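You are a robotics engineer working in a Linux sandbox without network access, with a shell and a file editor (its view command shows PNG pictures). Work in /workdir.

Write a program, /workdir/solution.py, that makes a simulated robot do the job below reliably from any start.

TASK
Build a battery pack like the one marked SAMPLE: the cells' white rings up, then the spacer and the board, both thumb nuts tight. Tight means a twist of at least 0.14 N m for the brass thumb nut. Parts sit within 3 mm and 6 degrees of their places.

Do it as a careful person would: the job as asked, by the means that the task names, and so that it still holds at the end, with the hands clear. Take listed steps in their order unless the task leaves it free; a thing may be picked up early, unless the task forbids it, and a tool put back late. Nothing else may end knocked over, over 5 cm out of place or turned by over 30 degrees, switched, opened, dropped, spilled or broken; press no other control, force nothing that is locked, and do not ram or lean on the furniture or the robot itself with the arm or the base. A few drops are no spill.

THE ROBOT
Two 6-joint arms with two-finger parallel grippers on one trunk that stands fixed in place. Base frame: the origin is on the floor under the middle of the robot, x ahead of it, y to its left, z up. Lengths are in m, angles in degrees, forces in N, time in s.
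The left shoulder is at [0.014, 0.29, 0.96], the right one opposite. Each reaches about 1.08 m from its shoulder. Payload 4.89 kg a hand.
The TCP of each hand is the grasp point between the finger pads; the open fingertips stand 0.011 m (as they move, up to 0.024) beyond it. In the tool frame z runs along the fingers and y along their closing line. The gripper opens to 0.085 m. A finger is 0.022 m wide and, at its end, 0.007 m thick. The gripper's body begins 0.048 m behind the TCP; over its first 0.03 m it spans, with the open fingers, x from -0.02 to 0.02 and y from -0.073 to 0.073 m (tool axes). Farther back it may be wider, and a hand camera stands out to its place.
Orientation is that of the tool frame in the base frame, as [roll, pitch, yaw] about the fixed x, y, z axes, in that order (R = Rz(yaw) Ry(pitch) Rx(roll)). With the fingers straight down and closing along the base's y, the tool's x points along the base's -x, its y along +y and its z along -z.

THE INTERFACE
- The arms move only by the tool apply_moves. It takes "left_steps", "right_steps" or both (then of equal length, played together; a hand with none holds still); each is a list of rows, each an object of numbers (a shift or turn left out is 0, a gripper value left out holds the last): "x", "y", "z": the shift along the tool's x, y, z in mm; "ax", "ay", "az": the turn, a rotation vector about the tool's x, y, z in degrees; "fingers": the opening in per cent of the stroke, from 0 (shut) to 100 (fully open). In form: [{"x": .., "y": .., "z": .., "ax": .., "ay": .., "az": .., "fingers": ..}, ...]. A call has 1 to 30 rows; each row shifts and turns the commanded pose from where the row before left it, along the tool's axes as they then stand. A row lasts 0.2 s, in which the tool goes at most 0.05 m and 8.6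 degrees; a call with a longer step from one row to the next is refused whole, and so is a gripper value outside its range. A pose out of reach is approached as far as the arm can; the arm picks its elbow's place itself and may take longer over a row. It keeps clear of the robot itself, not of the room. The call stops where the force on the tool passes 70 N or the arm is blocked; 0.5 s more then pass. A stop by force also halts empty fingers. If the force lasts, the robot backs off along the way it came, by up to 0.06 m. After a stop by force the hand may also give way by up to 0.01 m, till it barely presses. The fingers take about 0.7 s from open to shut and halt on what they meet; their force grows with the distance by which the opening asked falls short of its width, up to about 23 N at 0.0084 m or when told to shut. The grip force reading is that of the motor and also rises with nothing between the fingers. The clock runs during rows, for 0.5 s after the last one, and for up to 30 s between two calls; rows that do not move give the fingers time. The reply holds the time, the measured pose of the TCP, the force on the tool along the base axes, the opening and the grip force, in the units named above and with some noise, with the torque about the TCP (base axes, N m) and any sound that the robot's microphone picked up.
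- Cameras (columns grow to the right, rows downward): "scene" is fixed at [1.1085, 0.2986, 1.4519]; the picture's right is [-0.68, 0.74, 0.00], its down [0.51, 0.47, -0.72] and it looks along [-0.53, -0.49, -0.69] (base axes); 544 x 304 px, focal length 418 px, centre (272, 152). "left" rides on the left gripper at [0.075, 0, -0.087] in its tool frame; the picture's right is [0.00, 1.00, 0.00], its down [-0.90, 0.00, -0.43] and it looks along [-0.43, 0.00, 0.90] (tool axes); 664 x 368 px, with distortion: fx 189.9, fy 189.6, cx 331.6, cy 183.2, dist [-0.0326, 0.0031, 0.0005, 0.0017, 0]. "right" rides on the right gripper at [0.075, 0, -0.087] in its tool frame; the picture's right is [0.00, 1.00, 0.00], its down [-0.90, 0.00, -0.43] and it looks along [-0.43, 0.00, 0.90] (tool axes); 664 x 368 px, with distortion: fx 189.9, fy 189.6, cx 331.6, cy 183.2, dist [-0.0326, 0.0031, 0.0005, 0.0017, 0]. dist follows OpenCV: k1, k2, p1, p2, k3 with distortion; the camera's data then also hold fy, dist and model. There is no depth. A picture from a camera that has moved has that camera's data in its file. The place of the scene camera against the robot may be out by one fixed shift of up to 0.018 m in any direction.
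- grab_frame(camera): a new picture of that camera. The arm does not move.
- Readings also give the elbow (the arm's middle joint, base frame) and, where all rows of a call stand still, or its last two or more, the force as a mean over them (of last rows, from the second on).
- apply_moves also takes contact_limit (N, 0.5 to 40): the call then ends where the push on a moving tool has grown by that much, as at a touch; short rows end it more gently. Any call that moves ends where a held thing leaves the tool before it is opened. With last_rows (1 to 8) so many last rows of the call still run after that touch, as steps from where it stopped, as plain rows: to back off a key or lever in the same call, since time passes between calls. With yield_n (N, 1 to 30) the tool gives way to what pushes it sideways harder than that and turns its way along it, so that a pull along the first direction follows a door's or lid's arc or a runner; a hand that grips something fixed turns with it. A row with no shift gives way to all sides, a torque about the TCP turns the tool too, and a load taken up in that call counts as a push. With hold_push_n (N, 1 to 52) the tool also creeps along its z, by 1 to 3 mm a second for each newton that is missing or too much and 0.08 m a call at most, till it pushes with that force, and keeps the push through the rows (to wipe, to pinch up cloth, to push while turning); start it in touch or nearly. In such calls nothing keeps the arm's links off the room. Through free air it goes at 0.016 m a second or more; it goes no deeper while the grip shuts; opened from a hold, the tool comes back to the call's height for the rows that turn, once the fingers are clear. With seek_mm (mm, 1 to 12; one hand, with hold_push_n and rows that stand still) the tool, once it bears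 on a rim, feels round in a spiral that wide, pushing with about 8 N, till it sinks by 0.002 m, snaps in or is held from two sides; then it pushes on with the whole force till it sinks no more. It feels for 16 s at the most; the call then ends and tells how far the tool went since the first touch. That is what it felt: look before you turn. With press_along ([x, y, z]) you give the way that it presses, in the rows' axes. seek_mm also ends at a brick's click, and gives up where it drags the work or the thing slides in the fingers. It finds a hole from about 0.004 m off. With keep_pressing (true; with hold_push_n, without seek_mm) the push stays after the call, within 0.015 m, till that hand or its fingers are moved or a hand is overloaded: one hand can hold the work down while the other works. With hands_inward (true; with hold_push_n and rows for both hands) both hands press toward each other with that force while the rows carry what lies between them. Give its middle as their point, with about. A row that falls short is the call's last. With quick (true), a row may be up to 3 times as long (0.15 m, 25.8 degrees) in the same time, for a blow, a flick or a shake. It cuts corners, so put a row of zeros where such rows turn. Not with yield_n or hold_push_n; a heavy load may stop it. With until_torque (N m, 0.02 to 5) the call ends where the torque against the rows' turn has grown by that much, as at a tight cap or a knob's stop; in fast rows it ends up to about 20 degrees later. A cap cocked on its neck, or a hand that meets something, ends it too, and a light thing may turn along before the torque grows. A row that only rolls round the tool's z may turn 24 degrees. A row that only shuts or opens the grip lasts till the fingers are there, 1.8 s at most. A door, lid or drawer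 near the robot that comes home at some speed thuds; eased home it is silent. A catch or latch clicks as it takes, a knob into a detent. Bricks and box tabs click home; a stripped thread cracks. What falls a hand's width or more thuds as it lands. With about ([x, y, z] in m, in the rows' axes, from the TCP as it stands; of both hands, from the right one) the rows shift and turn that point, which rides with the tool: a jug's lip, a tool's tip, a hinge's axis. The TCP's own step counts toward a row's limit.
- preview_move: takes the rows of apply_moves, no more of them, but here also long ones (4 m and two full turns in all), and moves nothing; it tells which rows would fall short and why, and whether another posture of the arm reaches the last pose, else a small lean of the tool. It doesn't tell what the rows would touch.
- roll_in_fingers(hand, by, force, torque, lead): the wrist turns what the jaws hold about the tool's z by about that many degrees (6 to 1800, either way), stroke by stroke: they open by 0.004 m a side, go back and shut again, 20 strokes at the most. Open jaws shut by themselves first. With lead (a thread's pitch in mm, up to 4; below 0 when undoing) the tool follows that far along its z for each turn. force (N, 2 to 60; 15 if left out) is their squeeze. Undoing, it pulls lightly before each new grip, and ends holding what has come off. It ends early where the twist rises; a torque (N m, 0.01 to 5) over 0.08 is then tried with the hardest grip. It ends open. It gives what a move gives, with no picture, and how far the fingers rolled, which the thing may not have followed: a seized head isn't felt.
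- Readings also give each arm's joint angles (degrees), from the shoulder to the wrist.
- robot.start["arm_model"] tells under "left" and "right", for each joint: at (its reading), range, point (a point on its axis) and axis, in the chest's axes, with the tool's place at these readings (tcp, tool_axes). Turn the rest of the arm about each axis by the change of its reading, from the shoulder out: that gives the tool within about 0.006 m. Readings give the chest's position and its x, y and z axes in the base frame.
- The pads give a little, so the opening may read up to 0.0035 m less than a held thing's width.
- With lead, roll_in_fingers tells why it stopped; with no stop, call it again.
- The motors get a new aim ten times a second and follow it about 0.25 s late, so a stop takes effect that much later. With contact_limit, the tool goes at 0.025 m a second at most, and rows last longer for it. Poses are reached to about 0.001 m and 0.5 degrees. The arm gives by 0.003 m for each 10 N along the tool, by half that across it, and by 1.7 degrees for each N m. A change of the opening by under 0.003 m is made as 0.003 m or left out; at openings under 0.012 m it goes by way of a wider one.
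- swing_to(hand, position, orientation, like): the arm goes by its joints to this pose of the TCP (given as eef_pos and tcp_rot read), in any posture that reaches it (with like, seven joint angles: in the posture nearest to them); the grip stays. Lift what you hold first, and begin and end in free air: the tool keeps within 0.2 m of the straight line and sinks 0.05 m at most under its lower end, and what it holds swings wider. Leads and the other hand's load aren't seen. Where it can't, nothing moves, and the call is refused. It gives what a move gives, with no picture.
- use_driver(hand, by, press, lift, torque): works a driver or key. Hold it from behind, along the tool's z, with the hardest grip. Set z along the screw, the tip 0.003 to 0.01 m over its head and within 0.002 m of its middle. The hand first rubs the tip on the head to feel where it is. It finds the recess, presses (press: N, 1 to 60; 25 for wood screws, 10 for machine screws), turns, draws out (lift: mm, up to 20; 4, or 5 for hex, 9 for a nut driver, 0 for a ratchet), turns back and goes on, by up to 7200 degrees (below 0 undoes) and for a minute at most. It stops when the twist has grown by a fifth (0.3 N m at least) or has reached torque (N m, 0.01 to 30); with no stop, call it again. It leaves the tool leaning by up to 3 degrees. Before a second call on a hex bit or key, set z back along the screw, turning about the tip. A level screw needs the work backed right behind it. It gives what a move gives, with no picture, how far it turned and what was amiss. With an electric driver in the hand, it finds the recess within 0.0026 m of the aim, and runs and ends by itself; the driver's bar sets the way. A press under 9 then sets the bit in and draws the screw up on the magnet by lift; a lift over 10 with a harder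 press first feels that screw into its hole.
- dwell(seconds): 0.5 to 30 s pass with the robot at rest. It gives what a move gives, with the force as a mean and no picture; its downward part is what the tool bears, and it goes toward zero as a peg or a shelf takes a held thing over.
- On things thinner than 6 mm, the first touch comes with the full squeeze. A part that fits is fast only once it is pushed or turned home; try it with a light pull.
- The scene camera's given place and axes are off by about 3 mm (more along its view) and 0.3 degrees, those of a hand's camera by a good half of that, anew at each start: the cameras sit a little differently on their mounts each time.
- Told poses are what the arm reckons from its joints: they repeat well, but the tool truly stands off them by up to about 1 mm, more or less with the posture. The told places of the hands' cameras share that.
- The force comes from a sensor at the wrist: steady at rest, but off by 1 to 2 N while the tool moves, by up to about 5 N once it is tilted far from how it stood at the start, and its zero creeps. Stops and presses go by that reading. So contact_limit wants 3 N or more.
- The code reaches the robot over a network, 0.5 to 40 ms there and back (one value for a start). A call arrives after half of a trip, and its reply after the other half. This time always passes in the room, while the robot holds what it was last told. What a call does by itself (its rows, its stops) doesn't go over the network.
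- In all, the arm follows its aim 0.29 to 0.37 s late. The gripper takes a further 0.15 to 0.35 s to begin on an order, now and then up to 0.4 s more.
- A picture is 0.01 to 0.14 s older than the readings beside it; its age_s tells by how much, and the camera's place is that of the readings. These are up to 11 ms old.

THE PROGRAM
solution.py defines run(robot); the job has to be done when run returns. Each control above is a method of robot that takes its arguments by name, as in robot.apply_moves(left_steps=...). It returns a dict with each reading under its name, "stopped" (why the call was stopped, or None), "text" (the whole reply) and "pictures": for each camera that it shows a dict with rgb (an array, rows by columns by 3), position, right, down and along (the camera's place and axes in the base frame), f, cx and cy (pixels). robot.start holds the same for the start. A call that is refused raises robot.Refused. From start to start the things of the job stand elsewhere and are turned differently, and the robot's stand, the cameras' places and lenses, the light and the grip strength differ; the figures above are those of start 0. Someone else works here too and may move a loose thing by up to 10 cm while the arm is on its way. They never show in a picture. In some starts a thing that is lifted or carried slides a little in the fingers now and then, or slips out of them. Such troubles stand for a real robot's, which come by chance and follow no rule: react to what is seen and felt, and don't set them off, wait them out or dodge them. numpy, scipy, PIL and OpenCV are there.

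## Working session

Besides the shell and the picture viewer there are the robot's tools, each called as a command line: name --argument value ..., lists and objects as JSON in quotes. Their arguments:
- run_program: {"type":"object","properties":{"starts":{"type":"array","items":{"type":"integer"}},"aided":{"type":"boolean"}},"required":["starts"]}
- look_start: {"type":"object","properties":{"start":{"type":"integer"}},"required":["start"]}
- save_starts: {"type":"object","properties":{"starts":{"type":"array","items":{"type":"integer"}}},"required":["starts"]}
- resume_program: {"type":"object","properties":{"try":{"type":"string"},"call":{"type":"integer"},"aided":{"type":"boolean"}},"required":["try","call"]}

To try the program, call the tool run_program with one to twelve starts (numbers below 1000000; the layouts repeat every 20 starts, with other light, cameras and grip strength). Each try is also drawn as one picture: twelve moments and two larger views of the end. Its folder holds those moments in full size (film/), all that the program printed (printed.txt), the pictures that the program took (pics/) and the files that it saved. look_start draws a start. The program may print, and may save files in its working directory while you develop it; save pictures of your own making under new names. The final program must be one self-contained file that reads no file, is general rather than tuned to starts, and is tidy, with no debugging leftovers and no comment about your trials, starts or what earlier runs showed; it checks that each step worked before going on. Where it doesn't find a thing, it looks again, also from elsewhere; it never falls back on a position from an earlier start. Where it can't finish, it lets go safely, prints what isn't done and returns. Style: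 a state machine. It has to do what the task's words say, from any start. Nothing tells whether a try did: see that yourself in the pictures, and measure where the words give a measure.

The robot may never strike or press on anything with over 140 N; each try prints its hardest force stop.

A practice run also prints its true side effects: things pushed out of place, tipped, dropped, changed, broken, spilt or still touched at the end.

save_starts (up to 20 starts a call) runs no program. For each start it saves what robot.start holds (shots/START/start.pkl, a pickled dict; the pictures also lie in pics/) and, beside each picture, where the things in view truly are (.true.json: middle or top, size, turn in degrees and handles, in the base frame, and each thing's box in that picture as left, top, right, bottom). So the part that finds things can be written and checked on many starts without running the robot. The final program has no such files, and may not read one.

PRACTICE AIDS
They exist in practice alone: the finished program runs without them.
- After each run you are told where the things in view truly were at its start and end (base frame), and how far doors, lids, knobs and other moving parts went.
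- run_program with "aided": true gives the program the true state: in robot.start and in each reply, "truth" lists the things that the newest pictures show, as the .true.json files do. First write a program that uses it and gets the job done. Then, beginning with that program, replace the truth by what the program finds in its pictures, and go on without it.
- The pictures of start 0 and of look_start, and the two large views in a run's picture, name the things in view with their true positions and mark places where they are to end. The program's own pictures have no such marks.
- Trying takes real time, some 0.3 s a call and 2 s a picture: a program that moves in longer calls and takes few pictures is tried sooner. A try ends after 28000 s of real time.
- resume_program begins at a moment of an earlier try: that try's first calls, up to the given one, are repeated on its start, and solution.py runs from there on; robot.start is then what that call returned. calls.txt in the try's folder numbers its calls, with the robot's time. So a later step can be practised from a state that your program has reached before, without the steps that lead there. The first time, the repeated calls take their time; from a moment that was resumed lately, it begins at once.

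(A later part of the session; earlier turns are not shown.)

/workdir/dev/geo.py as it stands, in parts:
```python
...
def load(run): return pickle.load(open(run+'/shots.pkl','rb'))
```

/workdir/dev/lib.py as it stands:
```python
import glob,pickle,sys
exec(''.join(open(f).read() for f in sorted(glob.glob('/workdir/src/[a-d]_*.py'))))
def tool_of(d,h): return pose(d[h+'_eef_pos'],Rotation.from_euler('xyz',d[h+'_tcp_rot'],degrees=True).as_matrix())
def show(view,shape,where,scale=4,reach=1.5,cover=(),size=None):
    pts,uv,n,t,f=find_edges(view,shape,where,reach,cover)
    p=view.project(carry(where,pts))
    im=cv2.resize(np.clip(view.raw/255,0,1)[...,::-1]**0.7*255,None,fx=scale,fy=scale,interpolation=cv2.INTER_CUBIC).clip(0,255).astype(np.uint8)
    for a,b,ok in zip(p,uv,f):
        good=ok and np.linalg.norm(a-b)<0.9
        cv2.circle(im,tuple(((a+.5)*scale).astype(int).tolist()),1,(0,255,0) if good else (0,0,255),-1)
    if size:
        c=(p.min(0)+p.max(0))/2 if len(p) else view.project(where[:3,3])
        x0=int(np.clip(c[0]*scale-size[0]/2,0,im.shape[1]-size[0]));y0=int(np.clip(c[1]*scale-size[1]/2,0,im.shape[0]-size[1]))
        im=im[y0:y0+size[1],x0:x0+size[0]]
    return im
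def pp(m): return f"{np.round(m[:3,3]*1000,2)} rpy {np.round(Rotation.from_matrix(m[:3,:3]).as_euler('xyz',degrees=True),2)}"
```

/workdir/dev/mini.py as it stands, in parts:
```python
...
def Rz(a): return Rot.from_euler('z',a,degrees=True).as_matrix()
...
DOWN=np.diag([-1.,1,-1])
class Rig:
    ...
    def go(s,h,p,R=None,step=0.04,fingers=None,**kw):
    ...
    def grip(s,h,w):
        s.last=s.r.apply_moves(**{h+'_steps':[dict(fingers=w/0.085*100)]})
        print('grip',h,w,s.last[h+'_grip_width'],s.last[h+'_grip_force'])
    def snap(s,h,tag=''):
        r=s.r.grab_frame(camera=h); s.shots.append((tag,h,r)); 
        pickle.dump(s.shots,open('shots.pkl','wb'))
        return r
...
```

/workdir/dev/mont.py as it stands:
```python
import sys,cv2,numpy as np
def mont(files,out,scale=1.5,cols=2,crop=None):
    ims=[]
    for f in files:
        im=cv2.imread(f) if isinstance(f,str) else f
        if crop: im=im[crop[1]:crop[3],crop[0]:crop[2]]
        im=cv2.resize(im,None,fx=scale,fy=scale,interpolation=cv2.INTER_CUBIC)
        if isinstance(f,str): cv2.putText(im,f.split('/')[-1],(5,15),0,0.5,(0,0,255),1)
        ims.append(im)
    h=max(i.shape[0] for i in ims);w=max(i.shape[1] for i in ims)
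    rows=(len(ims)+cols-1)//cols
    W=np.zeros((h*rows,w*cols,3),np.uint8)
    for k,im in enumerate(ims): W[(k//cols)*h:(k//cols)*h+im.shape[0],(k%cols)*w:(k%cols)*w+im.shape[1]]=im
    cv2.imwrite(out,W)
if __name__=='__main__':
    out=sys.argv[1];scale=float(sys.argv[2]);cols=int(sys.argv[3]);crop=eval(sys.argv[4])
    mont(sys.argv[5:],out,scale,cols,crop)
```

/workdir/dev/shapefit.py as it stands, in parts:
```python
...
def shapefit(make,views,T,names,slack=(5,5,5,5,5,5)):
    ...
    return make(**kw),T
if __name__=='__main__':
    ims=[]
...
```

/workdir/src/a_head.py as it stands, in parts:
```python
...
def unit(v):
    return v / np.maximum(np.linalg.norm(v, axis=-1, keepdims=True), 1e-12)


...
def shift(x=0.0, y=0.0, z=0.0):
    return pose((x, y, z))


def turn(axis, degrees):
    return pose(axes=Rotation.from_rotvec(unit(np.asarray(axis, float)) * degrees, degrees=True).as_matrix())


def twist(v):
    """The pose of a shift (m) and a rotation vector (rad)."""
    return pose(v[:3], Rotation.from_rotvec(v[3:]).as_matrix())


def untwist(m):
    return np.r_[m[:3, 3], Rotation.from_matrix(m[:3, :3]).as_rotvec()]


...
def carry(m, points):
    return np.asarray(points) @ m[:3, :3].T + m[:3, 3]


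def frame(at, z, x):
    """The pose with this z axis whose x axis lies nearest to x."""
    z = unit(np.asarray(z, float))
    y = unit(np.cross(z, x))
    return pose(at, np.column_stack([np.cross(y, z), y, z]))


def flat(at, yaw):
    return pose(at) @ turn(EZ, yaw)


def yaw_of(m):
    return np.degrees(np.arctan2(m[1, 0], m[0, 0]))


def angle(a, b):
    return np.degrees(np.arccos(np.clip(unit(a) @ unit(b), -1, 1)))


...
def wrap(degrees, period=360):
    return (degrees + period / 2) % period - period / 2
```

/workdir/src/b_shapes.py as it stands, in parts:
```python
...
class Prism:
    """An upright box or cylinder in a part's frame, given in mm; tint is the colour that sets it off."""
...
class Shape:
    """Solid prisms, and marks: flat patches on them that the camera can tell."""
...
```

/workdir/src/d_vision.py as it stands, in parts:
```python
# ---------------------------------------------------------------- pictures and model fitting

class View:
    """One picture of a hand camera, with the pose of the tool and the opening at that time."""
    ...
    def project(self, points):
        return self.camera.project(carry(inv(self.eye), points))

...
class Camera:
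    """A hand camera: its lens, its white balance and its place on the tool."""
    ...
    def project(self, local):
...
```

View /workdir/v/a.png

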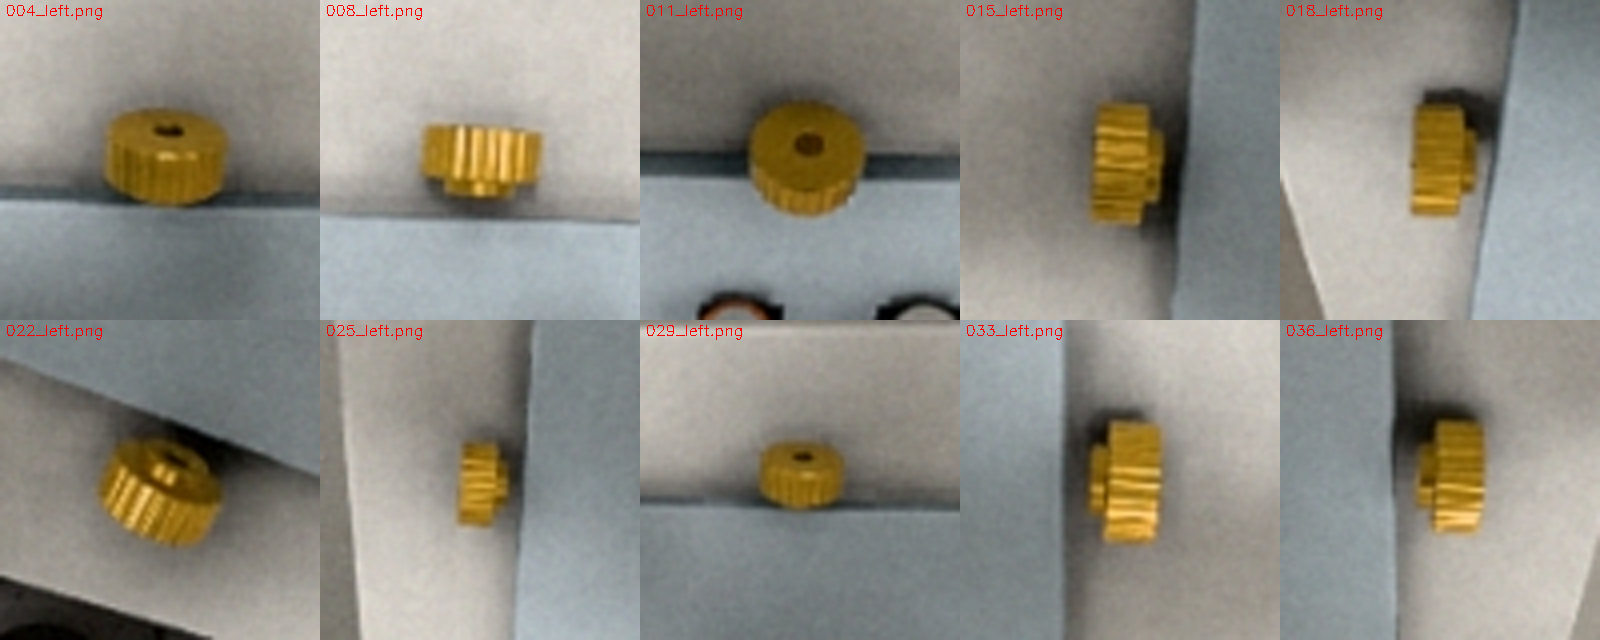

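View /workdir/v/b.png

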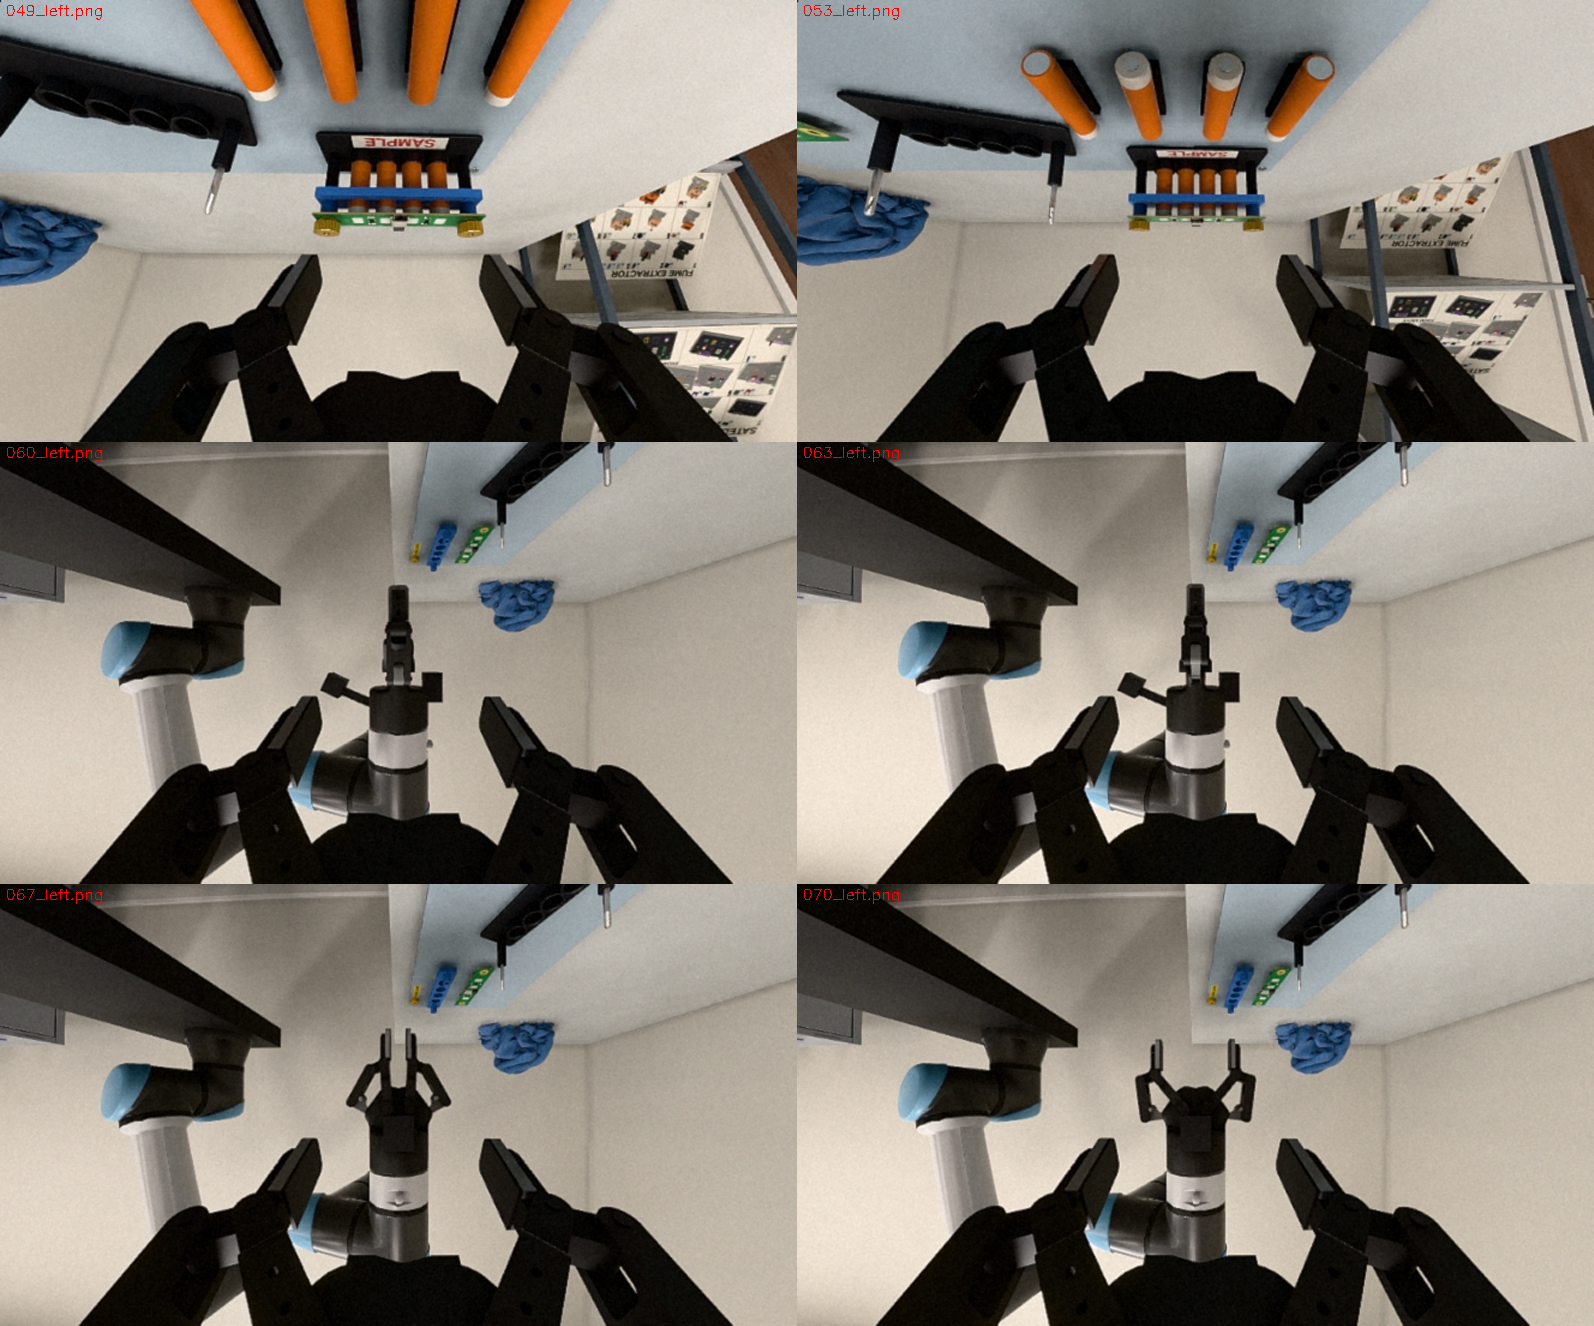

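```bash
cd /workdir; cat > dev/o2.py <<'E'
import sys; sys.path.insert(0,'dev')
from lib import *
S=pickle.load(open('runs/005_start9/shots.pkl','rb')); st=pickle.load(open('shots/9/start.pkl','rb'))
cam=Camera(st['pictures']['left'],tool_of(st,'left'))
V=[View(cam,r['pictures'][h],r['w']) for t,h,r in S]
def grid(v,T,xr,yr,res=.0001,gam=0.6,step=10):
    xs=np.arange(xr[0],xr[1],res); ys=np.arange(yr[1],yr[0],-res)
    P=T[:3,3]+xs[None,:,None]*T[:3,0]+ys[:,None,None]*T[:3,1]
    uv=v.project(P).astype(np.float32); im=cv2.remap(v.raw,uv[...,0],uv[...,1],cv2.INTER_CUBIC).clip(0,255)
    im=(255*(im/255.)**gam).astype(np.uint8)[...,::-1].copy(); ov=im.copy()
    for x in range(int(np.ceil(xr[0]*1000/step)),int(xr[1]*1000/step)+1):
        u=int((x*step/1000-xr[0])/res); cv2.line(ov,(u,0),(u,im.shape[0]),(0,0,255),1); cv2.putText(im,str(x*step),(u+2,12),0,.4,(255,0,0))
    for y in range(int(np.ceil(yr[0]*1000/step)),int(yr[1]*1000/step)+1):
        vv=int((yr[1]-y*step/1000)/res); cv2.line(ov,(0,vv),(im.shape[1],vv),(0,0,255),1); cv2.putText(im,str(y*step),(2,vv-2),0,.4,(255,0,0))
    return cv2.addWeighted(im,.7,ov,.3,0)
def nut(r=10.6,hub=6,hh=3,hr=2.7,top=6): return Shape([Prism(0,0,r,-6+hh,top,'brass'),Prism(0,0,hub,-6,-6+hh,'brass')],[],pitch=1.0)
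if __name__=='__main__':
    T=frame([.576,.06,.7505],[-1,0.07,0],EZ)
    f=fit(nut(),V[:10],T,(5,5,5,10,10,.1),reaches=(10,8,6,4,3,2,1.5,1.5),mount_slack=(4,.3)); print(pp(f.pose),f.share,pp(inv(cam.told_mount)@cam.mount))
    import shapefit as sf
    sh,T=sf.shapefit(nut,V[:10],f.pose,['r','hub','hh','top'])
    T=flat([.784,.126,.748],88)@turn(EX,90)
    a=grid(V[13],T,(-.08,.08),(-.01,.09))
    b=grid(V[14],tool_of(S[14][2]['all'],'right')@turn(EX,90),(-.1,.1),(-.2,.03),res=.00025,step=20)
    c=grid(V[16],tool_of(S[16][2]['all'],'right')@turn(EZ,90)@turn(EX,90),(-.1,.1),(-.2,.03),res=.00025,step=20)
    cv2.imwrite('v/a.png',np.vstack([a,np.hstack([b,c])[:,:a.shape[1]]]))
E
python3 dev/o2.py
```

```text
[573.99  59.79 749.3 ] rpy [-179.87  -89.6   176.13] 0.9422268907563025 [-1.95 -0.37  0.47] rpy [-0.28  0.34 -0.06]
board [ 702.88 -208.04  758.31] rpy [ 0.32 -0.12 90.08] 0.9432197728790915 2824 [-2.12  0.26  4.54] rpy [-0.07  0.27  0.01]
nut {'r': 10.6, 'hub': 6.05, 'hh': 3.15, 'hr': 2.7, 'top': 5.8} [573.93  59.79 749.29] rpy [-179.84  -89.49  176.11] 0.9501625135427952 877
```

View /workdir/v/a.png

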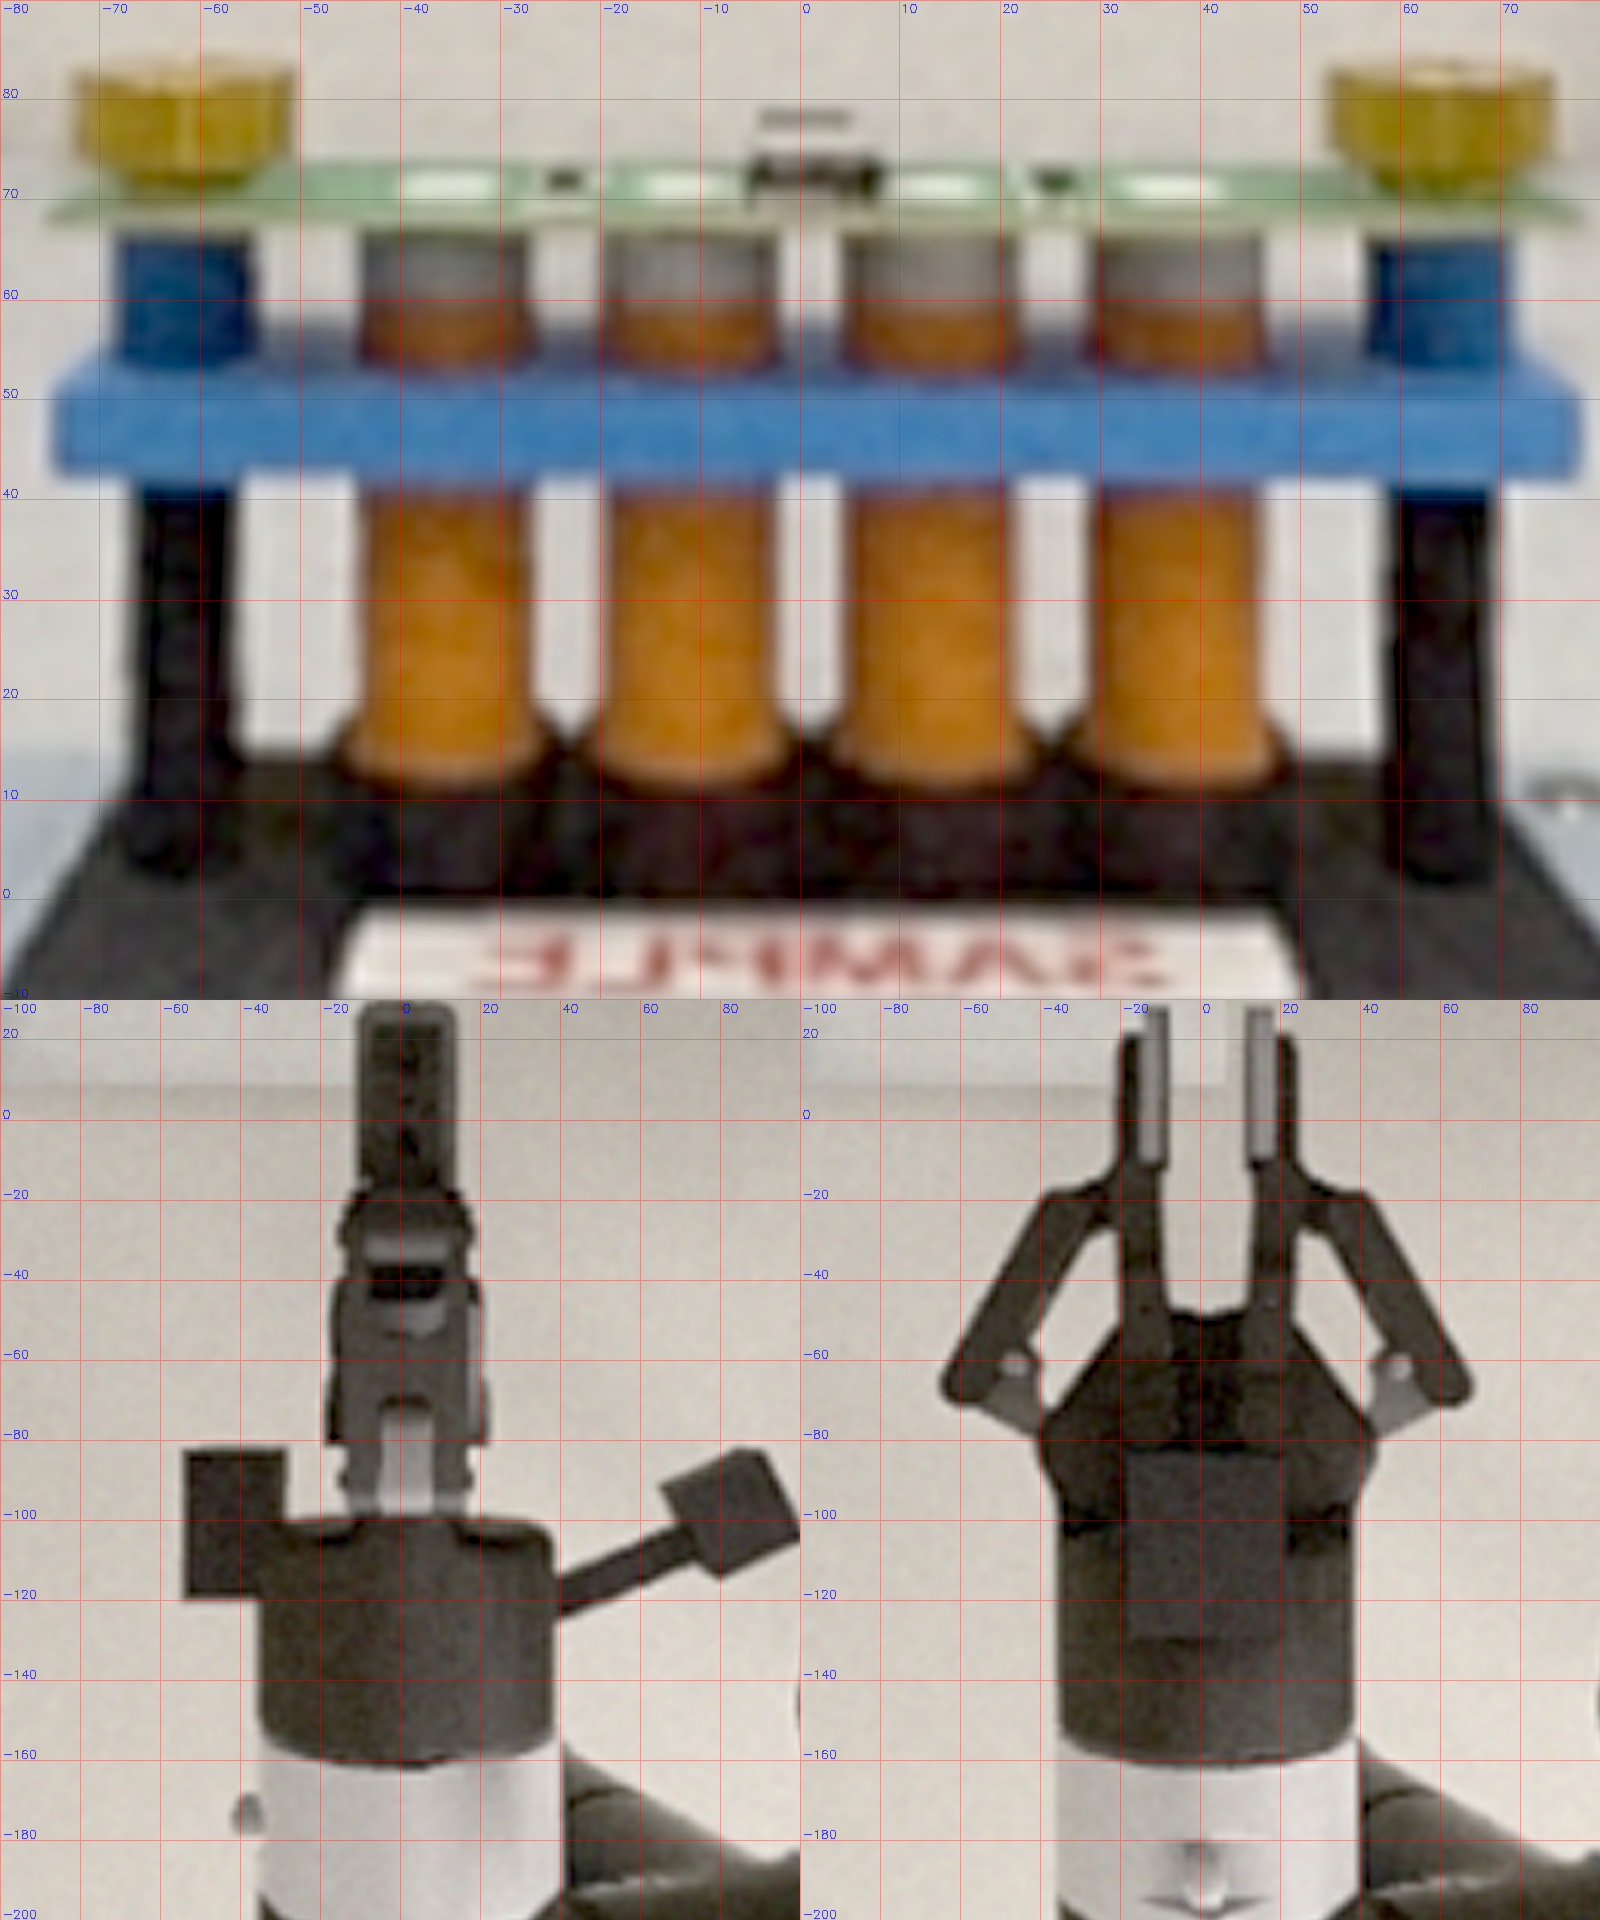

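```bash
cd /workdir; cat dev/mini.py > solution.py; cat >> solution.py <<'E'
def run(robot):
    g=Rig(robot)
    T=robot.start['truth']
    def find(n): return [np.array(t['centre']) for t in T if t['name']==n]
    h='right'
    def mv(rows,**kw):
        g.last=robot.apply_moves(right_steps=rows,**kw); L=g.last
        print(rows[0],len(rows),L['right_eef_pos'],L['right_tcp_rot'],L['right_ft_force'],L['right_wrist_torque'],L['right_grip_width'],L['right_grip_force'],L['time_s'],L['stopped'])
    mv([{}])
    mv([dict(x=-30,y=30,z=10)]*5)
    mv([{}]); mv([{}]); mv([{}]*3)
    for d in [.3,.3,-.3,-.3,1,-1]: mv([dict(x=d,y=d,z=d)])
    for d in [.2,-.2,1,-1]: mv([dict(ax=d,ay=d,az=d)])
    mv([dict(x=30,y=-30,z=-10)]*5)
    mv([{}]*3)
    mv([dict(az=24)]*3); mv([{}]*3); mv([dict(az=-24)]*3); mv([{}]*3)
    b=find('pack base')[0]
    R=Rz(90)@DOWN
    g.go(h,[b[0],b[1],.92],R,fingers=55); g.go(h,[b[0],b[1],.92],R)
    g.snap(h)
    g.go(h,[b[0],b[1],.748+.008+.024],R,step=.01,contact_limit=8); mv([{}]*3)
    g.grip(h,0); mv([{}]*3); g.snap(h)
    mv([dict(z=-5)]*4); mv([{}]*3); g.snap(h)
    R=Rz(20)@DOWN
    g.go(h,[b[0]-.07,b[1]-.06,.80],R,step=.01); g.snap(h)
    g.go(h,[b[0]-.07,b[1]-.06,.775],R,step=.002,contact_limit=5); mv([{}]*3)
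    g.grip(h,.047); mv([dict(z=-20)]*6); g.snap(h)
    print([t for t in g.last['truth'] if 'base' in t['name']])
E
```

```text
(no output)
```

run_program --starts '[14]' --aided true

```text
start 14: the program ran to its end; ended at 51 s after 39 calls; force stops 0; side effects: none; picture: runs/006_start14/film.png
truly, at the start (base frame, m): pack base middle [0.748, -0.018, 0.79], turned -90.0 degrees; pack cell middle [0.668, 0.243, 0.761], turned 90.0 degrees; pack cell middle [0.668, 0.193, 0.761], turned 90.0 degrees; pack cell middle [0.668, 0.143, 0.761], turned 90.0 degrees; pack cell middle [0.668, 0.093, 0.761], turned 90.0 degrees; cell spacer middle [0.628, -0.272, 0.767], turned -97.0 degrees; protection board middle [0.703, -0.208, 0.762], turned -90.0 degrees; brass thumb nut middle [0.651, 0.044, 0.754], turned -109.0 degrees; brass thumb nut middle [0.554, -0.034, 0.746], turned 135.0 degrees; sample battery pack middle [0.778, 0.182, 0.79], turned -90.0 degrees; pack work board middle [0.703, -0.018, 0.749], turned -90.0 degrees
truly, at the end (base frame, m): pack base middle [0.677, -0.079, 0.79], turned -160.0 degrees; pack cell middle [0.668, 0.243, 0.761], turned 90.0 degrees; pack cell middle [0.668, 0.193, 0.761], turned 90.0 degrees; pack cell middle [0.668, 0.143, 0.761], turned 90.0 degrees; pack cell middle [0.668, 0.093, 0.761], turned 90.0 degrees; cell spacer middle [0.628, -0.272, 0.767], turned -97.0 degrees; protection board middle [0.703, -0.208, 0.762], turned -90.0 degrees; brass thumb nut middle [0.651, 0.044, 0.754], turned -109.0 degrees; brass thumb nut middle [0.554, -0.034, 0.746], turned 135.0 degrees; pack work board middle [0.703, -0.018, 0.749], turned -90.0 degrees; sample battery pack middle [0.778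, 0.182, 0.79], turned -90.0 degrees
0.1, 180.0] [0.4, -0.2, 0.2] [0.03, 0.05, 0.0] 0.0853 0.1 15.7 None
{'x': 30, 'y': -30, 'z': -10} 5 [0.5609, -0.2641, 1.0023] [179.9, 0.3, 180.0] [0.5, 0.5, -0.5] [-0.06, 0.09, 0.0] 0.0853 0.0 17.3 None
{} 3 [0.561, -0.264, 1.0026] [-179.9, 0.1, -180.0] [0.5, 0.0, 0.1] [0.02, 0.07, 0.0] 0.0853 0.0 18.5 None
{'az': 24} 3 [0.561, -0.264, 1.0026] [180.0, 0.0, 107.9] [1.0, -0.1, 0.7] [0.02, 0.14, -0.01] 0.0853 0.0 19.7 None
{} 3 [0.561, -0.264, 1.0027] [-180.0, 0.0, 108.2] [1.0, -0.1, 0.6] [0.03, 0.14, 0.0] 0.0853 0.1 20.9 None
{'az': -24} 3 [0.561, -0.264, 1.0026] [180.0, 0.2, -179.9] [0.7, 0.1, 0.1] [-0.01, 0.1, 0.0] 0.0853 0.0 22.2 None
{} 3 [0.561, -0.264, 1.0025] [-179.9, 0.1, 179.9] [0.7, -0.1, 0.0] [0.02, 0.11, 0.0] 0.0853 0.0 23.4 None
go right [ 0.748 -0.018  0.92 ] err [-1.2  0.2  0.1] [ 0.1  0.1 -0.1] F [0.7, -0.4, 0.2] q [20.7, 45.7, 0.0, 58.3, 104.0, 90.1, -69.4] t 26.4
go right [ 0.748 -0.018  0.92 ] err [-0.4  0.6  0. ] [ 0.2 -0.  -0. ] F [0.4, -0.4, 0.3] q [20.7, 45.7, 0.0, 58.3, 104.2, 90.1, -69.3] t 27.2
go right [ 0.748 -0.018  0.78 ] err [-0.1  0.8  0.8] [-0.3  0.  -0. ] F [-0.6, -0.3, 1.2] q [20.6, 53.8, 0.0, 64.9, 118.4, 89.9, -69.3] t 33.4
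{} 3 [0.7479, -0.0173, 0.781] [179.7, 0.0, -90.0] [-0.5, -0.2, 1.3] [0.04, -0.1, 0.01] 0.0473 0.0 34.6 None
grip right 0 0.0227 27.5
{} 3 [0.7479, -0.0173, 0.781] [179.7, 0.0, -90.0] [-0.6, -1.0, 1.4] [0.08, -0.07, 0.0] 0.0227 28.0 37.9 None
{'z': -5} 4 [0.7476, -0.0174, 0.8003] [179.7, 0.0, -90.0] [0.5, 0.4, -1.6] [-0.05, 0.05, -0.02] 0.0227 27.4 39.3 None
{} 3 [0.7476, -0.0174, 0.8003] [179.7, 0.0, -90.0] [0.6, 0.6, -1.4] [-0.08, 0.08, -0.01] 0.0227 27.5 40.5 None
go right [ 0.678 -0.078  0.8  ] err [-0.4 -0.3 -0.1] [-0.1 -0.3 -0.1] F [1.0, 0.0, -1.2] q [18.0, 41.3, 0.0, 86.1, 127.6, 89.9, -2.2] t 43.2
STOP stopped in row 13 (right hand): the force on the tool changed by as much as was asked; the commanded pose now lies on the row's line, as far along as the tool got
go right [ 0.678 -0.078  0.775] err [ 0.1 -0.3  5.7] [-0.2 -0.2 -0.3] F [-0.2, -0.1, 0.7] q [17.9, 42.9, 0.0, 86.4, 129.5, 89.8, -2.4] t 46.2
{} 3 [0.6779, -0.078, 0.7809] [-179.9, 0.1, -160.0] [-1.4, 1.1, 0.9] [0.13, -0.06, 0.11] 0.0227 28.1 47.5 None
grip right 0.047 0.0475 0.0
{'z': -20} 6 [0.6778, -0.0785, 0.9009] [-179.9, 0.1, -160.0] [0.5, 0.5, 0.2] [-0.06, 0.08, -0.01] 0.0475 0.1 50.5 None
[{'name': 'pack base', 'centre': [0.677, -0.079, 0.79], 'size': [0.148, 0.06, 0.084], 'yaw': -160.0, 'tilt': 0, 'foot_top_z': [0.748, 0.832]}]
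```

```bash
cd /workdir; D=$(ls -d runs/* | tail -1); head -26 $D/printed.txt;  python3 dev/mont.py v/a.png 1.2 2 "(0,0,664,368)" $(ls $D/pics/*right.png | tail -4)
```

```text
{} 1 [0.5606, -0.2641, 1.0026] [-180.0, 0.1, -179.9] [0.1, 0.1, 0.3] [-0.02, 0.02, 0.01] 0.0853 0.0 1.4 None
{'x': -30, 'y': 30, 'z': 10} 5 [0.7109, -0.1144, 0.9538] [-180.0, 0.1, -180.0] [0.0, 0.0, 0.3] [0.0, 0.0, 0.0] 0.0853 0.1 3.9 None
{} 1 [0.7106, -0.1145, 0.9528] [-180.0, 0.1, -179.9] [-0.3, 0.2, 0.1] [-0.02, -0.06, -0.01] 0.0853 0.1 5.5 None
{} 1 [0.7106, -0.1145, 0.9529] [-180.0, 0.1, -179.9] [-0.3, 0.2, -0.2] [-0.01, -0.05, -0.01] 0.0853 0.0 6.3 None
{} 3 [0.7106, -0.1145, 0.9529] [-180.0, 0.1, -179.9] [-0.2, 0.3, 0.1] [-0.04, -0.03, -0.01] 0.0853 0.0 7.5 None
{'x': 0.3, 'y': 0.3, 'z': 0.3} 1 [0.7097, -0.1132, 0.9528] [-180.0, 0.1, -179.9] [0.5, -0.2, 0.1] [0.04, 0.05, -0.02] 0.0853 0.0 8.4 None
{'x': 0.3, 'y': 0.3, 'z': 0.3} 1 [0.7098, -0.1134, 0.9518] [-180.0, 0.1, -179.9] [-0.2, -0.5, 0.4] [0.07, -0.04, 0.0] 0.0853 0.1 9.2 None
{'x': -0.3, 'y': -0.3, 'z': -0.3} 1 [0.7098, -0.1134, 0.9518] [-180.0, 0.1, -179.9] [-0.5, -0.4, 0.5] [0.05, -0.08, -0.01] 0.0853 0.2 10.0 None
{'x': -0.3, 'y': -0.3, 'z': -0.3} 1 [0.7108, -0.1141, 0.9529] [-180.0, 0.1, -179.9] [-0.6, -0.5, 0.5] [0.07, -0.09, -0.01] 0.0853 0.0 10.8 None
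{'x': 1, 'y': 1, 'z': 1} 1 [0.7096, -0.1131, 0.9518] [-180.0, 0.1, -180.0] [0.4, -0.3, -0.1] [0.05, 0.04, -0.01] 0.0853 0.0 11.6 None
{'x': -1, 'y': -1, 'z': -1} 1 [0.7108, -0.1142, 0.953] [-180.0, 0.1, -179.9] [-0.3, -0.2, -0.7] [0.03, -0.04, -0.01] 0.0853 0.1 12.4 None
{'ax': 0.2, 'ay': 0.2, 'az': 0.2} 1 [0.7107, -0.1142, 0.9528] [-180.0, 0.1, -179.9] [-0.4, 0.1, -0.8] [-0.01, -0.06, 0.0] 0.0853 0.0 13.2 None
{'ax': -0.2, 'ay': -0.2, 'az': -0.2} 1 [0.7107, -0.1142, 0.9529] [-180.0, 0.1, -179.9] [-0.1, 0.1, -0.8] [-0.01, -0.02, 0.0] 0.0853 0.1 14.1 None
{'ax': 1, 'ay': 1, 'az': 1} 1 [0.7109, -0.114, 0.9526] [-179.0, -0.9, 179.1] [0.8, 0.1, -0.2] [-0.01, 0.12, 0.0] 0.0853 0.0 14.9 None
{'ax': -1, 'ay': -1, 'az': -1} 1 [0.7108, -0.1141, 0.9532] [180.0, 0.1, 180.0] [0.4, -0.2, 0.2] [0.03, 0.05, 0.0] 0.0853 0.1 15.7 None
{'x': 30, 'y': -30, 'z': -10} 5 [0.5609, -0.2641, 1.0023] [179.9, 0.3, 180.0] [0.5, 0.5, -0.5] [-0.06, 0.09, 0.0] 0.0853 0.0 17.3 None
{} 3 [0.561, -0.264, 1.0026] [-179.9, 0.1, -180.0] [0.5, 0.0, 0.1] [0.02, 0.07, 0.0] 0.0853 0.0 18.5 None
{'az': 24} 3 [0.561, -0.264, 1.0026] [180.0, 0.0, 107.9] [1.0, -0.1, 0.7] [0.02, 0.14, -0.01] 0.0853 0.0 19.7 None
{} 3 [0.561, -0.264, 1.0027] [-180.0, 0.0, 108.2] [1.0, -0.1, 0.6] [0.03, 0.14, 0.0] 0.0853 0.1 20.9 None
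{'az': -24} 3 [0.561, -0.264, 1.0026] [180.0, 0.2, -179.9] [0.7, 0.1, 0.1] [-0.01, 0.1, 0.0] 0.0853 0.0 22.2 None
{} 3 [0.561, -0.264, 1.0025] [-179.9, 0.1, 179.9] [0.7, -0.1, 0.0] [0.02, 0.11, 0.0] 0.0853 0.0 23.4 None
go right [ 0.748 -0.018  0.92 ] err [-1.2  0.2  0.1] [ 0.1  0.1 -0.1] F [0.7, -0.4, 0.2] q [20.7, 45.7, 0.0, 58.3, 104.0, 90.1, -69.4] t 26.4
go right [ 0.748 -0.018  0.92 ] err [-0.4  0.6  0. ] [ 0.2 -0.  -0. ] F [0.4, -0.4, 0.3] q [20.7, 45.7, 0.0, 58.3, 104.2, 90.1, -69.3] t 27.2
go right [ 0.748 -0.018  0.78 ] err [-0.1  0.8  0.8] [-0.3  0.  -0. ] F [-0.6, -0.3, 1.2] q [20.6, 53.8, 0.0, 64.9, 118.4, 89.9, -69.3] t 33.4
{} 3 [0.7479, -0.0173, 0.781] [179.7, 0.0, -90.0] [-0.5, -0.2, 1.3] [0.04, -0.1, 0.01] 0.0473 0.0 34.6 None
grip right 0 0.0227 27.5
```

View /workdir/v/a.png

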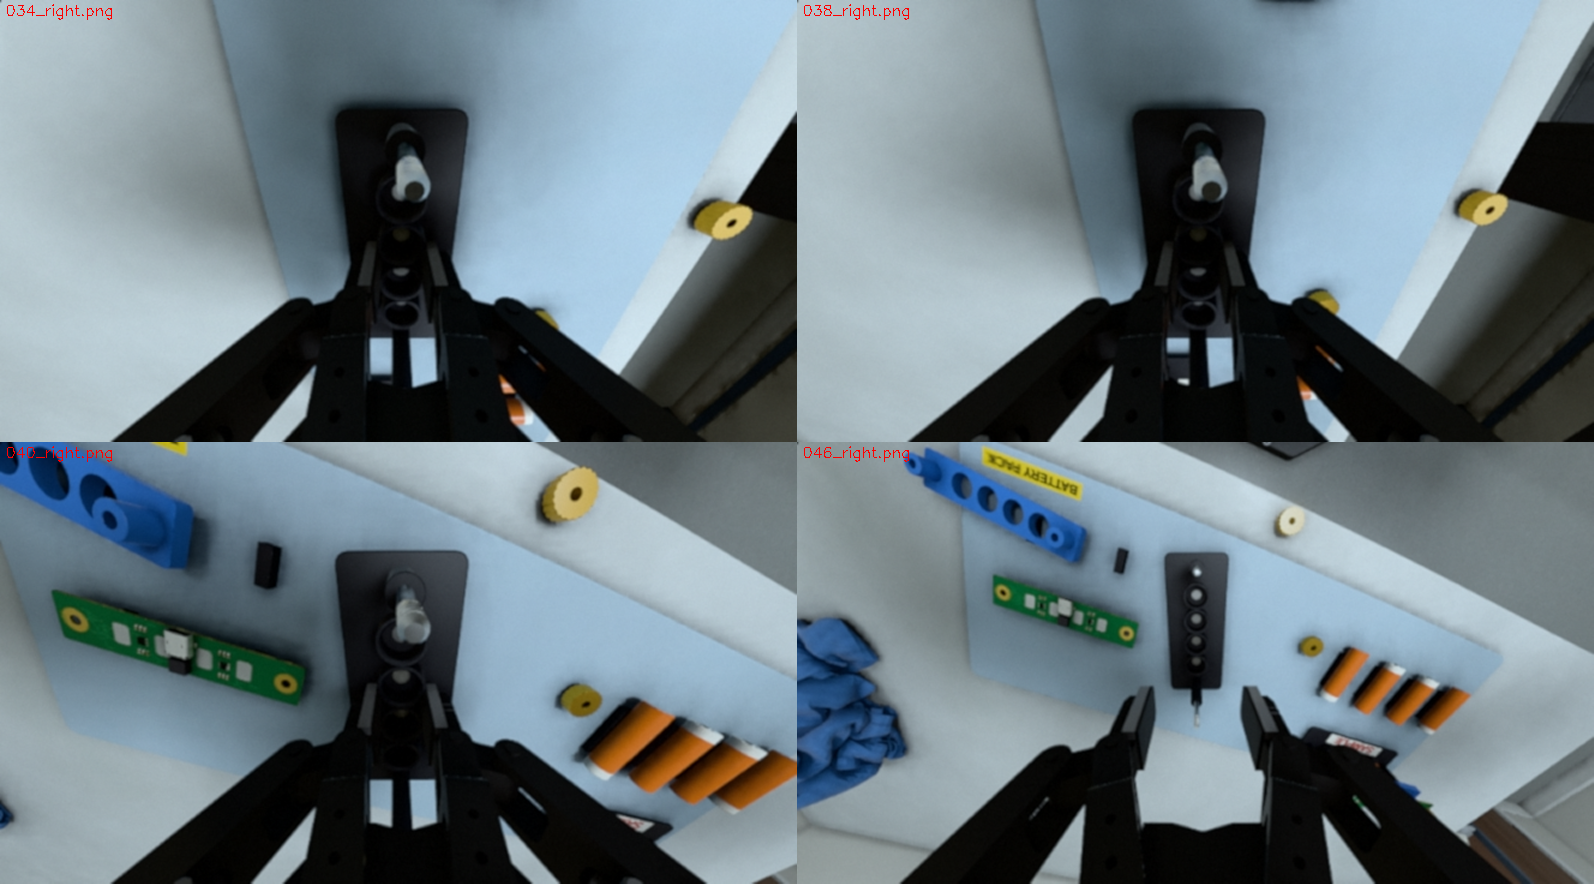

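```bash
cd /workdir; cat > src/e_arm.py <<'E'
# ---------------------------------------------------------------- arms

DOWN = pose(axes=np.diag([-1.0, 1.0, -1.0]))
STROKE = 0.085
SAFE_ELBOW = 14
ROW_TURN = 8.0


class Setback(Exception):
    """A step did not work out; the state machine decides how to go on."""


class Chain:
    """The joints of one arm, to tell beforehand where it reaches."""

    def __init__(self, model, chest, tool):
        self.used = [i for i, axis in enumerate(model["axis"]) if np.linalg.norm(axis) > 0.5]
        self.zero = np.radians(model["at"])[self.used]
        self.limits = np.radians(model["range"])[self.used]
        self.limits[2, 0] = np.radians(SAFE_ELBOW)
        self.points = carry(chest, model["point"])[self.used]
        self.axes = unit(np.array(model["axis"])[self.used] @ chest[:3, :3].T)
        self.tool = tool

    def forward(self, joints):
        """The tool's pose and its rates by each joint."""
        turns = Rotation.from_rotvec(self.axes * (joints - self.zero)[:, None]).as_matrix()
        links = [np.eye(4)]
        for rotation, point in zip(turns, self.points):
            links.append(links[-1] @ pose(point - rotation @ point, rotation))
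        tool = links[-1] @ self.tool
        axes = np.array([link[:3, :3] @ axis for link, axis in zip(links, self.axes)])
        points = np.array([carry(link, point) for link, point in zip(links, self.points)])
        return tool, np.vstack([np.cross(axes, tool[:3, 3] - points).T, axes.T])

    def follow(self, joints, path):
        """The joints at the end of the path, or None where the arm cannot follow it."""
        for goal in path:
            for _ in range(8):
                tool, rates = self.forward(joints)
                miss = np.r_[goal[:3, 3] - tool[:3, 3], untwist(goal @ inv(tool))[3:]]
                if np.abs(miss).max() < 1e-3:
                    break
                step = np.linalg.solve(rates.T @ rates + 1e-6 * np.eye(6), rates.T @ miss)
                joints = joints + step / max(1.0, np.abs(step).max() / 0.4)
            else:
                return None
            spare = np.degrees(np.minimum(joints - self.limits[:, 0], self.limits[:, 1] - joints))
            if spare.min() < 2 or abs(np.sin(joints[4])) < 0.3:
                return None
        return joints


class Rig:
    """The robot with its newest readings."""

    def __init__(self, robot):
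        self.robot, self.readings = robot, robot.start
        self.left, self.right = Hand(self, "left"), Hand(self, "right")
        self.left.other, self.right.other = self.right, self.left
        self.hands = (self.left, self.right)

    def call(self, control, **arguments):
        self.readings = getattr(self.robot, control)(**arguments)
        return self.readings


class Hand:
    """One arm with its gripper and camera."""

    def __init__(self, rig, side):
        self.rig, self.side, self.other = rig, side, None
        self.outward = 1 if side == "left" else -1
        start = rig.readings
        chest = pose(start["chest position"], np.array(start["chest axes"]).T)
        self.chain = Chain(start["arm_model"][side], chest, self.pose)
        self.camera = Camera(start["pictures"][side], self.pose)

    def reading(self, name):
        return np.array(self.rig.readings[f"{self.side}_{name}"], float)

    @property
    def pose(self):
        return pose(self.reading("eef_pos"), Rotation.from_euler("xyz", self.reading("tcp_rot"), degrees=True).as_matrix())

    @property
    def opening(self):
        return float(self.reading("grip_width"))

    @property
    def joints(self):
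        return np.radians(self.reading("joint angles"))[self.chain.used]

    def stance(self, tool):
        """Position, lean (rotation vector, degrees) and yaw of a tool pose; the yaw is wound as the wrist winds."""
        axis = np.cross(-EZ, tool[:3, 2])
        lean = unit(axis) * angle(-EZ, tool[:3, 2])
        yaw = yaw_of(inv(twist(np.r_[0, 0, 0, np.radians(lean)])) @ tool @ DOWN)
        reach = tool[:3, 3] - 0.24 * tool[:3, 2] - self.chain.points[0]
        bearing = np.degrees(np.arctan2(reach[1], reach[0])) + 9 * self.outward
        return np.r_[tool[:3, 3], lean, bearing + wrap(yaw - bearing)]

    def line(self, start, goal, step=0.04, swing=ROW_TURN):
        """Poses from start to goal, the TCP going straight."""
        a, b = self.stance(start), self.stance(goal)
        count = int(np.ceil(max(1, np.linalg.norm(b[:3] - a[:3]) / step,
                                np.hypot(np.linalg.norm(b[3:6] - a[3:6]) * 1.2, b[6] - a[6]) / swing)))
        return [twist(np.r_[s[:3], np.radians(s[3:6])]) @ turn(EZ, s[6]) @ DOWN for s in np.linspace(a, b, count + 1)[1:]]

    def reaches(self, *goals):
        """Whether the arm can go through these poses, one after the other, from where it is."""
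        joints, at = self.joints, self.pose
        for goal in goals:
            joints, at = self.chain.follow(joints, self.line(at, goal, 0.15, 30)), goal
            if joints is None:
                return False
        return True

    def play(self, rows, **options):
        """Run rows; gives the reason why they were stopped, or None."""
        for first in range(0, len(rows), 30):
            stopped = self.rig.call("apply_moves", **{self.side + "_steps": rows[first:first + 30]}, **options)["stopped"]
            if stopped:
                return stopped
        return None

    def rows(self, path):
        steps = [untwist(inv(a) @ b) for a, b in zip([self.pose] + path, path)]
        return [dict(zip(("x", "y", "z", "ax", "ay", "az"), np.r_[s[:3] / MM, np.degrees(s[3:])].tolist())) for s in steps]

    def move(self, *goals, opening=None, step=0.04, **options):
        """Go straight through the goals, setting the opening on the way."""
        path = []
        for goal in goals:
            path += self.line(path[-1] if path else self.pose, goal, step)
        rows = self.rows(path)
        if opening is not None:
            rows[0]["fingers"] = 100 * min(opening / STROKE, 1.0)
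        return self.play(rows, **options)

    def grip(self, opening):
        self.play([{"fingers": 100 * min(opening / STROKE, 1.0)}])

    def rest(self):
        self.play([{}, {}])

    def look(self):
        self.rest()
        picture = self.rig.robot.grab_frame(camera=self.side)["pictures"][self.side]
        return View(self.camera, picture, self.opening)


def eye_on(hand, target, distance, yaw=0.0, lean=0.0):
    """The tool pose at which the hand's camera faces target from that far; lean 25 looks straight down."""
    tool = turn(EZ, yaw) @ DOWN @ turn(EY, lean)
    eye = tool @ hand.camera.mount
    return pose(np.asarray(target) - distance * eye[:3, 2] - eye[:3, 3], tool[:3, :3])


E
cat > dev/build.sh <<'E'
#!/bin/bash
# usage: build.sh pattern extra...
cd /workdir; cat src/$1_*.py > solution.py; shift; for f in "$@"; do cat $f >> solution.py; done; python3 -m py_compile solution.py && echo built $(wc -l < solution.py)
E
chmod +x dev/build.sh
cat > dev/t_fine.py <<'E'
def run(robot):
    rig=Rig(robot); h=rig.right
    rng=np.random.default_rng(0)
    for mode in range(4):
      for k in range(4):
        goal=flat([.6+.15*rng.random(),-.05+.1*rng.random(),.9],90)@DOWN
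        h.move(goal); out=[]
        for i in range(6):
            e=(h.pose[:3,3]-goal[:3,3])*1000; out.append(np.round(e,1).tolist())
            if i==5: break
            if mode==0: h.move(goal)
            if mode==1: h.move(pose(h.pose[:3,3]-e/2000,goal[:3,:3]))
            if mode==2: h.move(shift(.003,.003,.003)@goal,shift(.001,.001,.001)@goal,goal)
            if mode==3: h.move(shift(.002,.002,.002)@goal,goal,step=.0005)
        down=[]
        for i in range(3):
            h.play([dict(z=1)]*4); down.append(np.round((h.pose[:3,3]-goal[:3,3])*1000,1).tolist())
        print(mode,out,'down',down)
    print(np.degrees(h.chain.follow(h.joints,[h.pose])),h.reading('joint angles'))
E
dev/build.sh '[a-e]' dev/t_fine.py
```

```text
built 572
```

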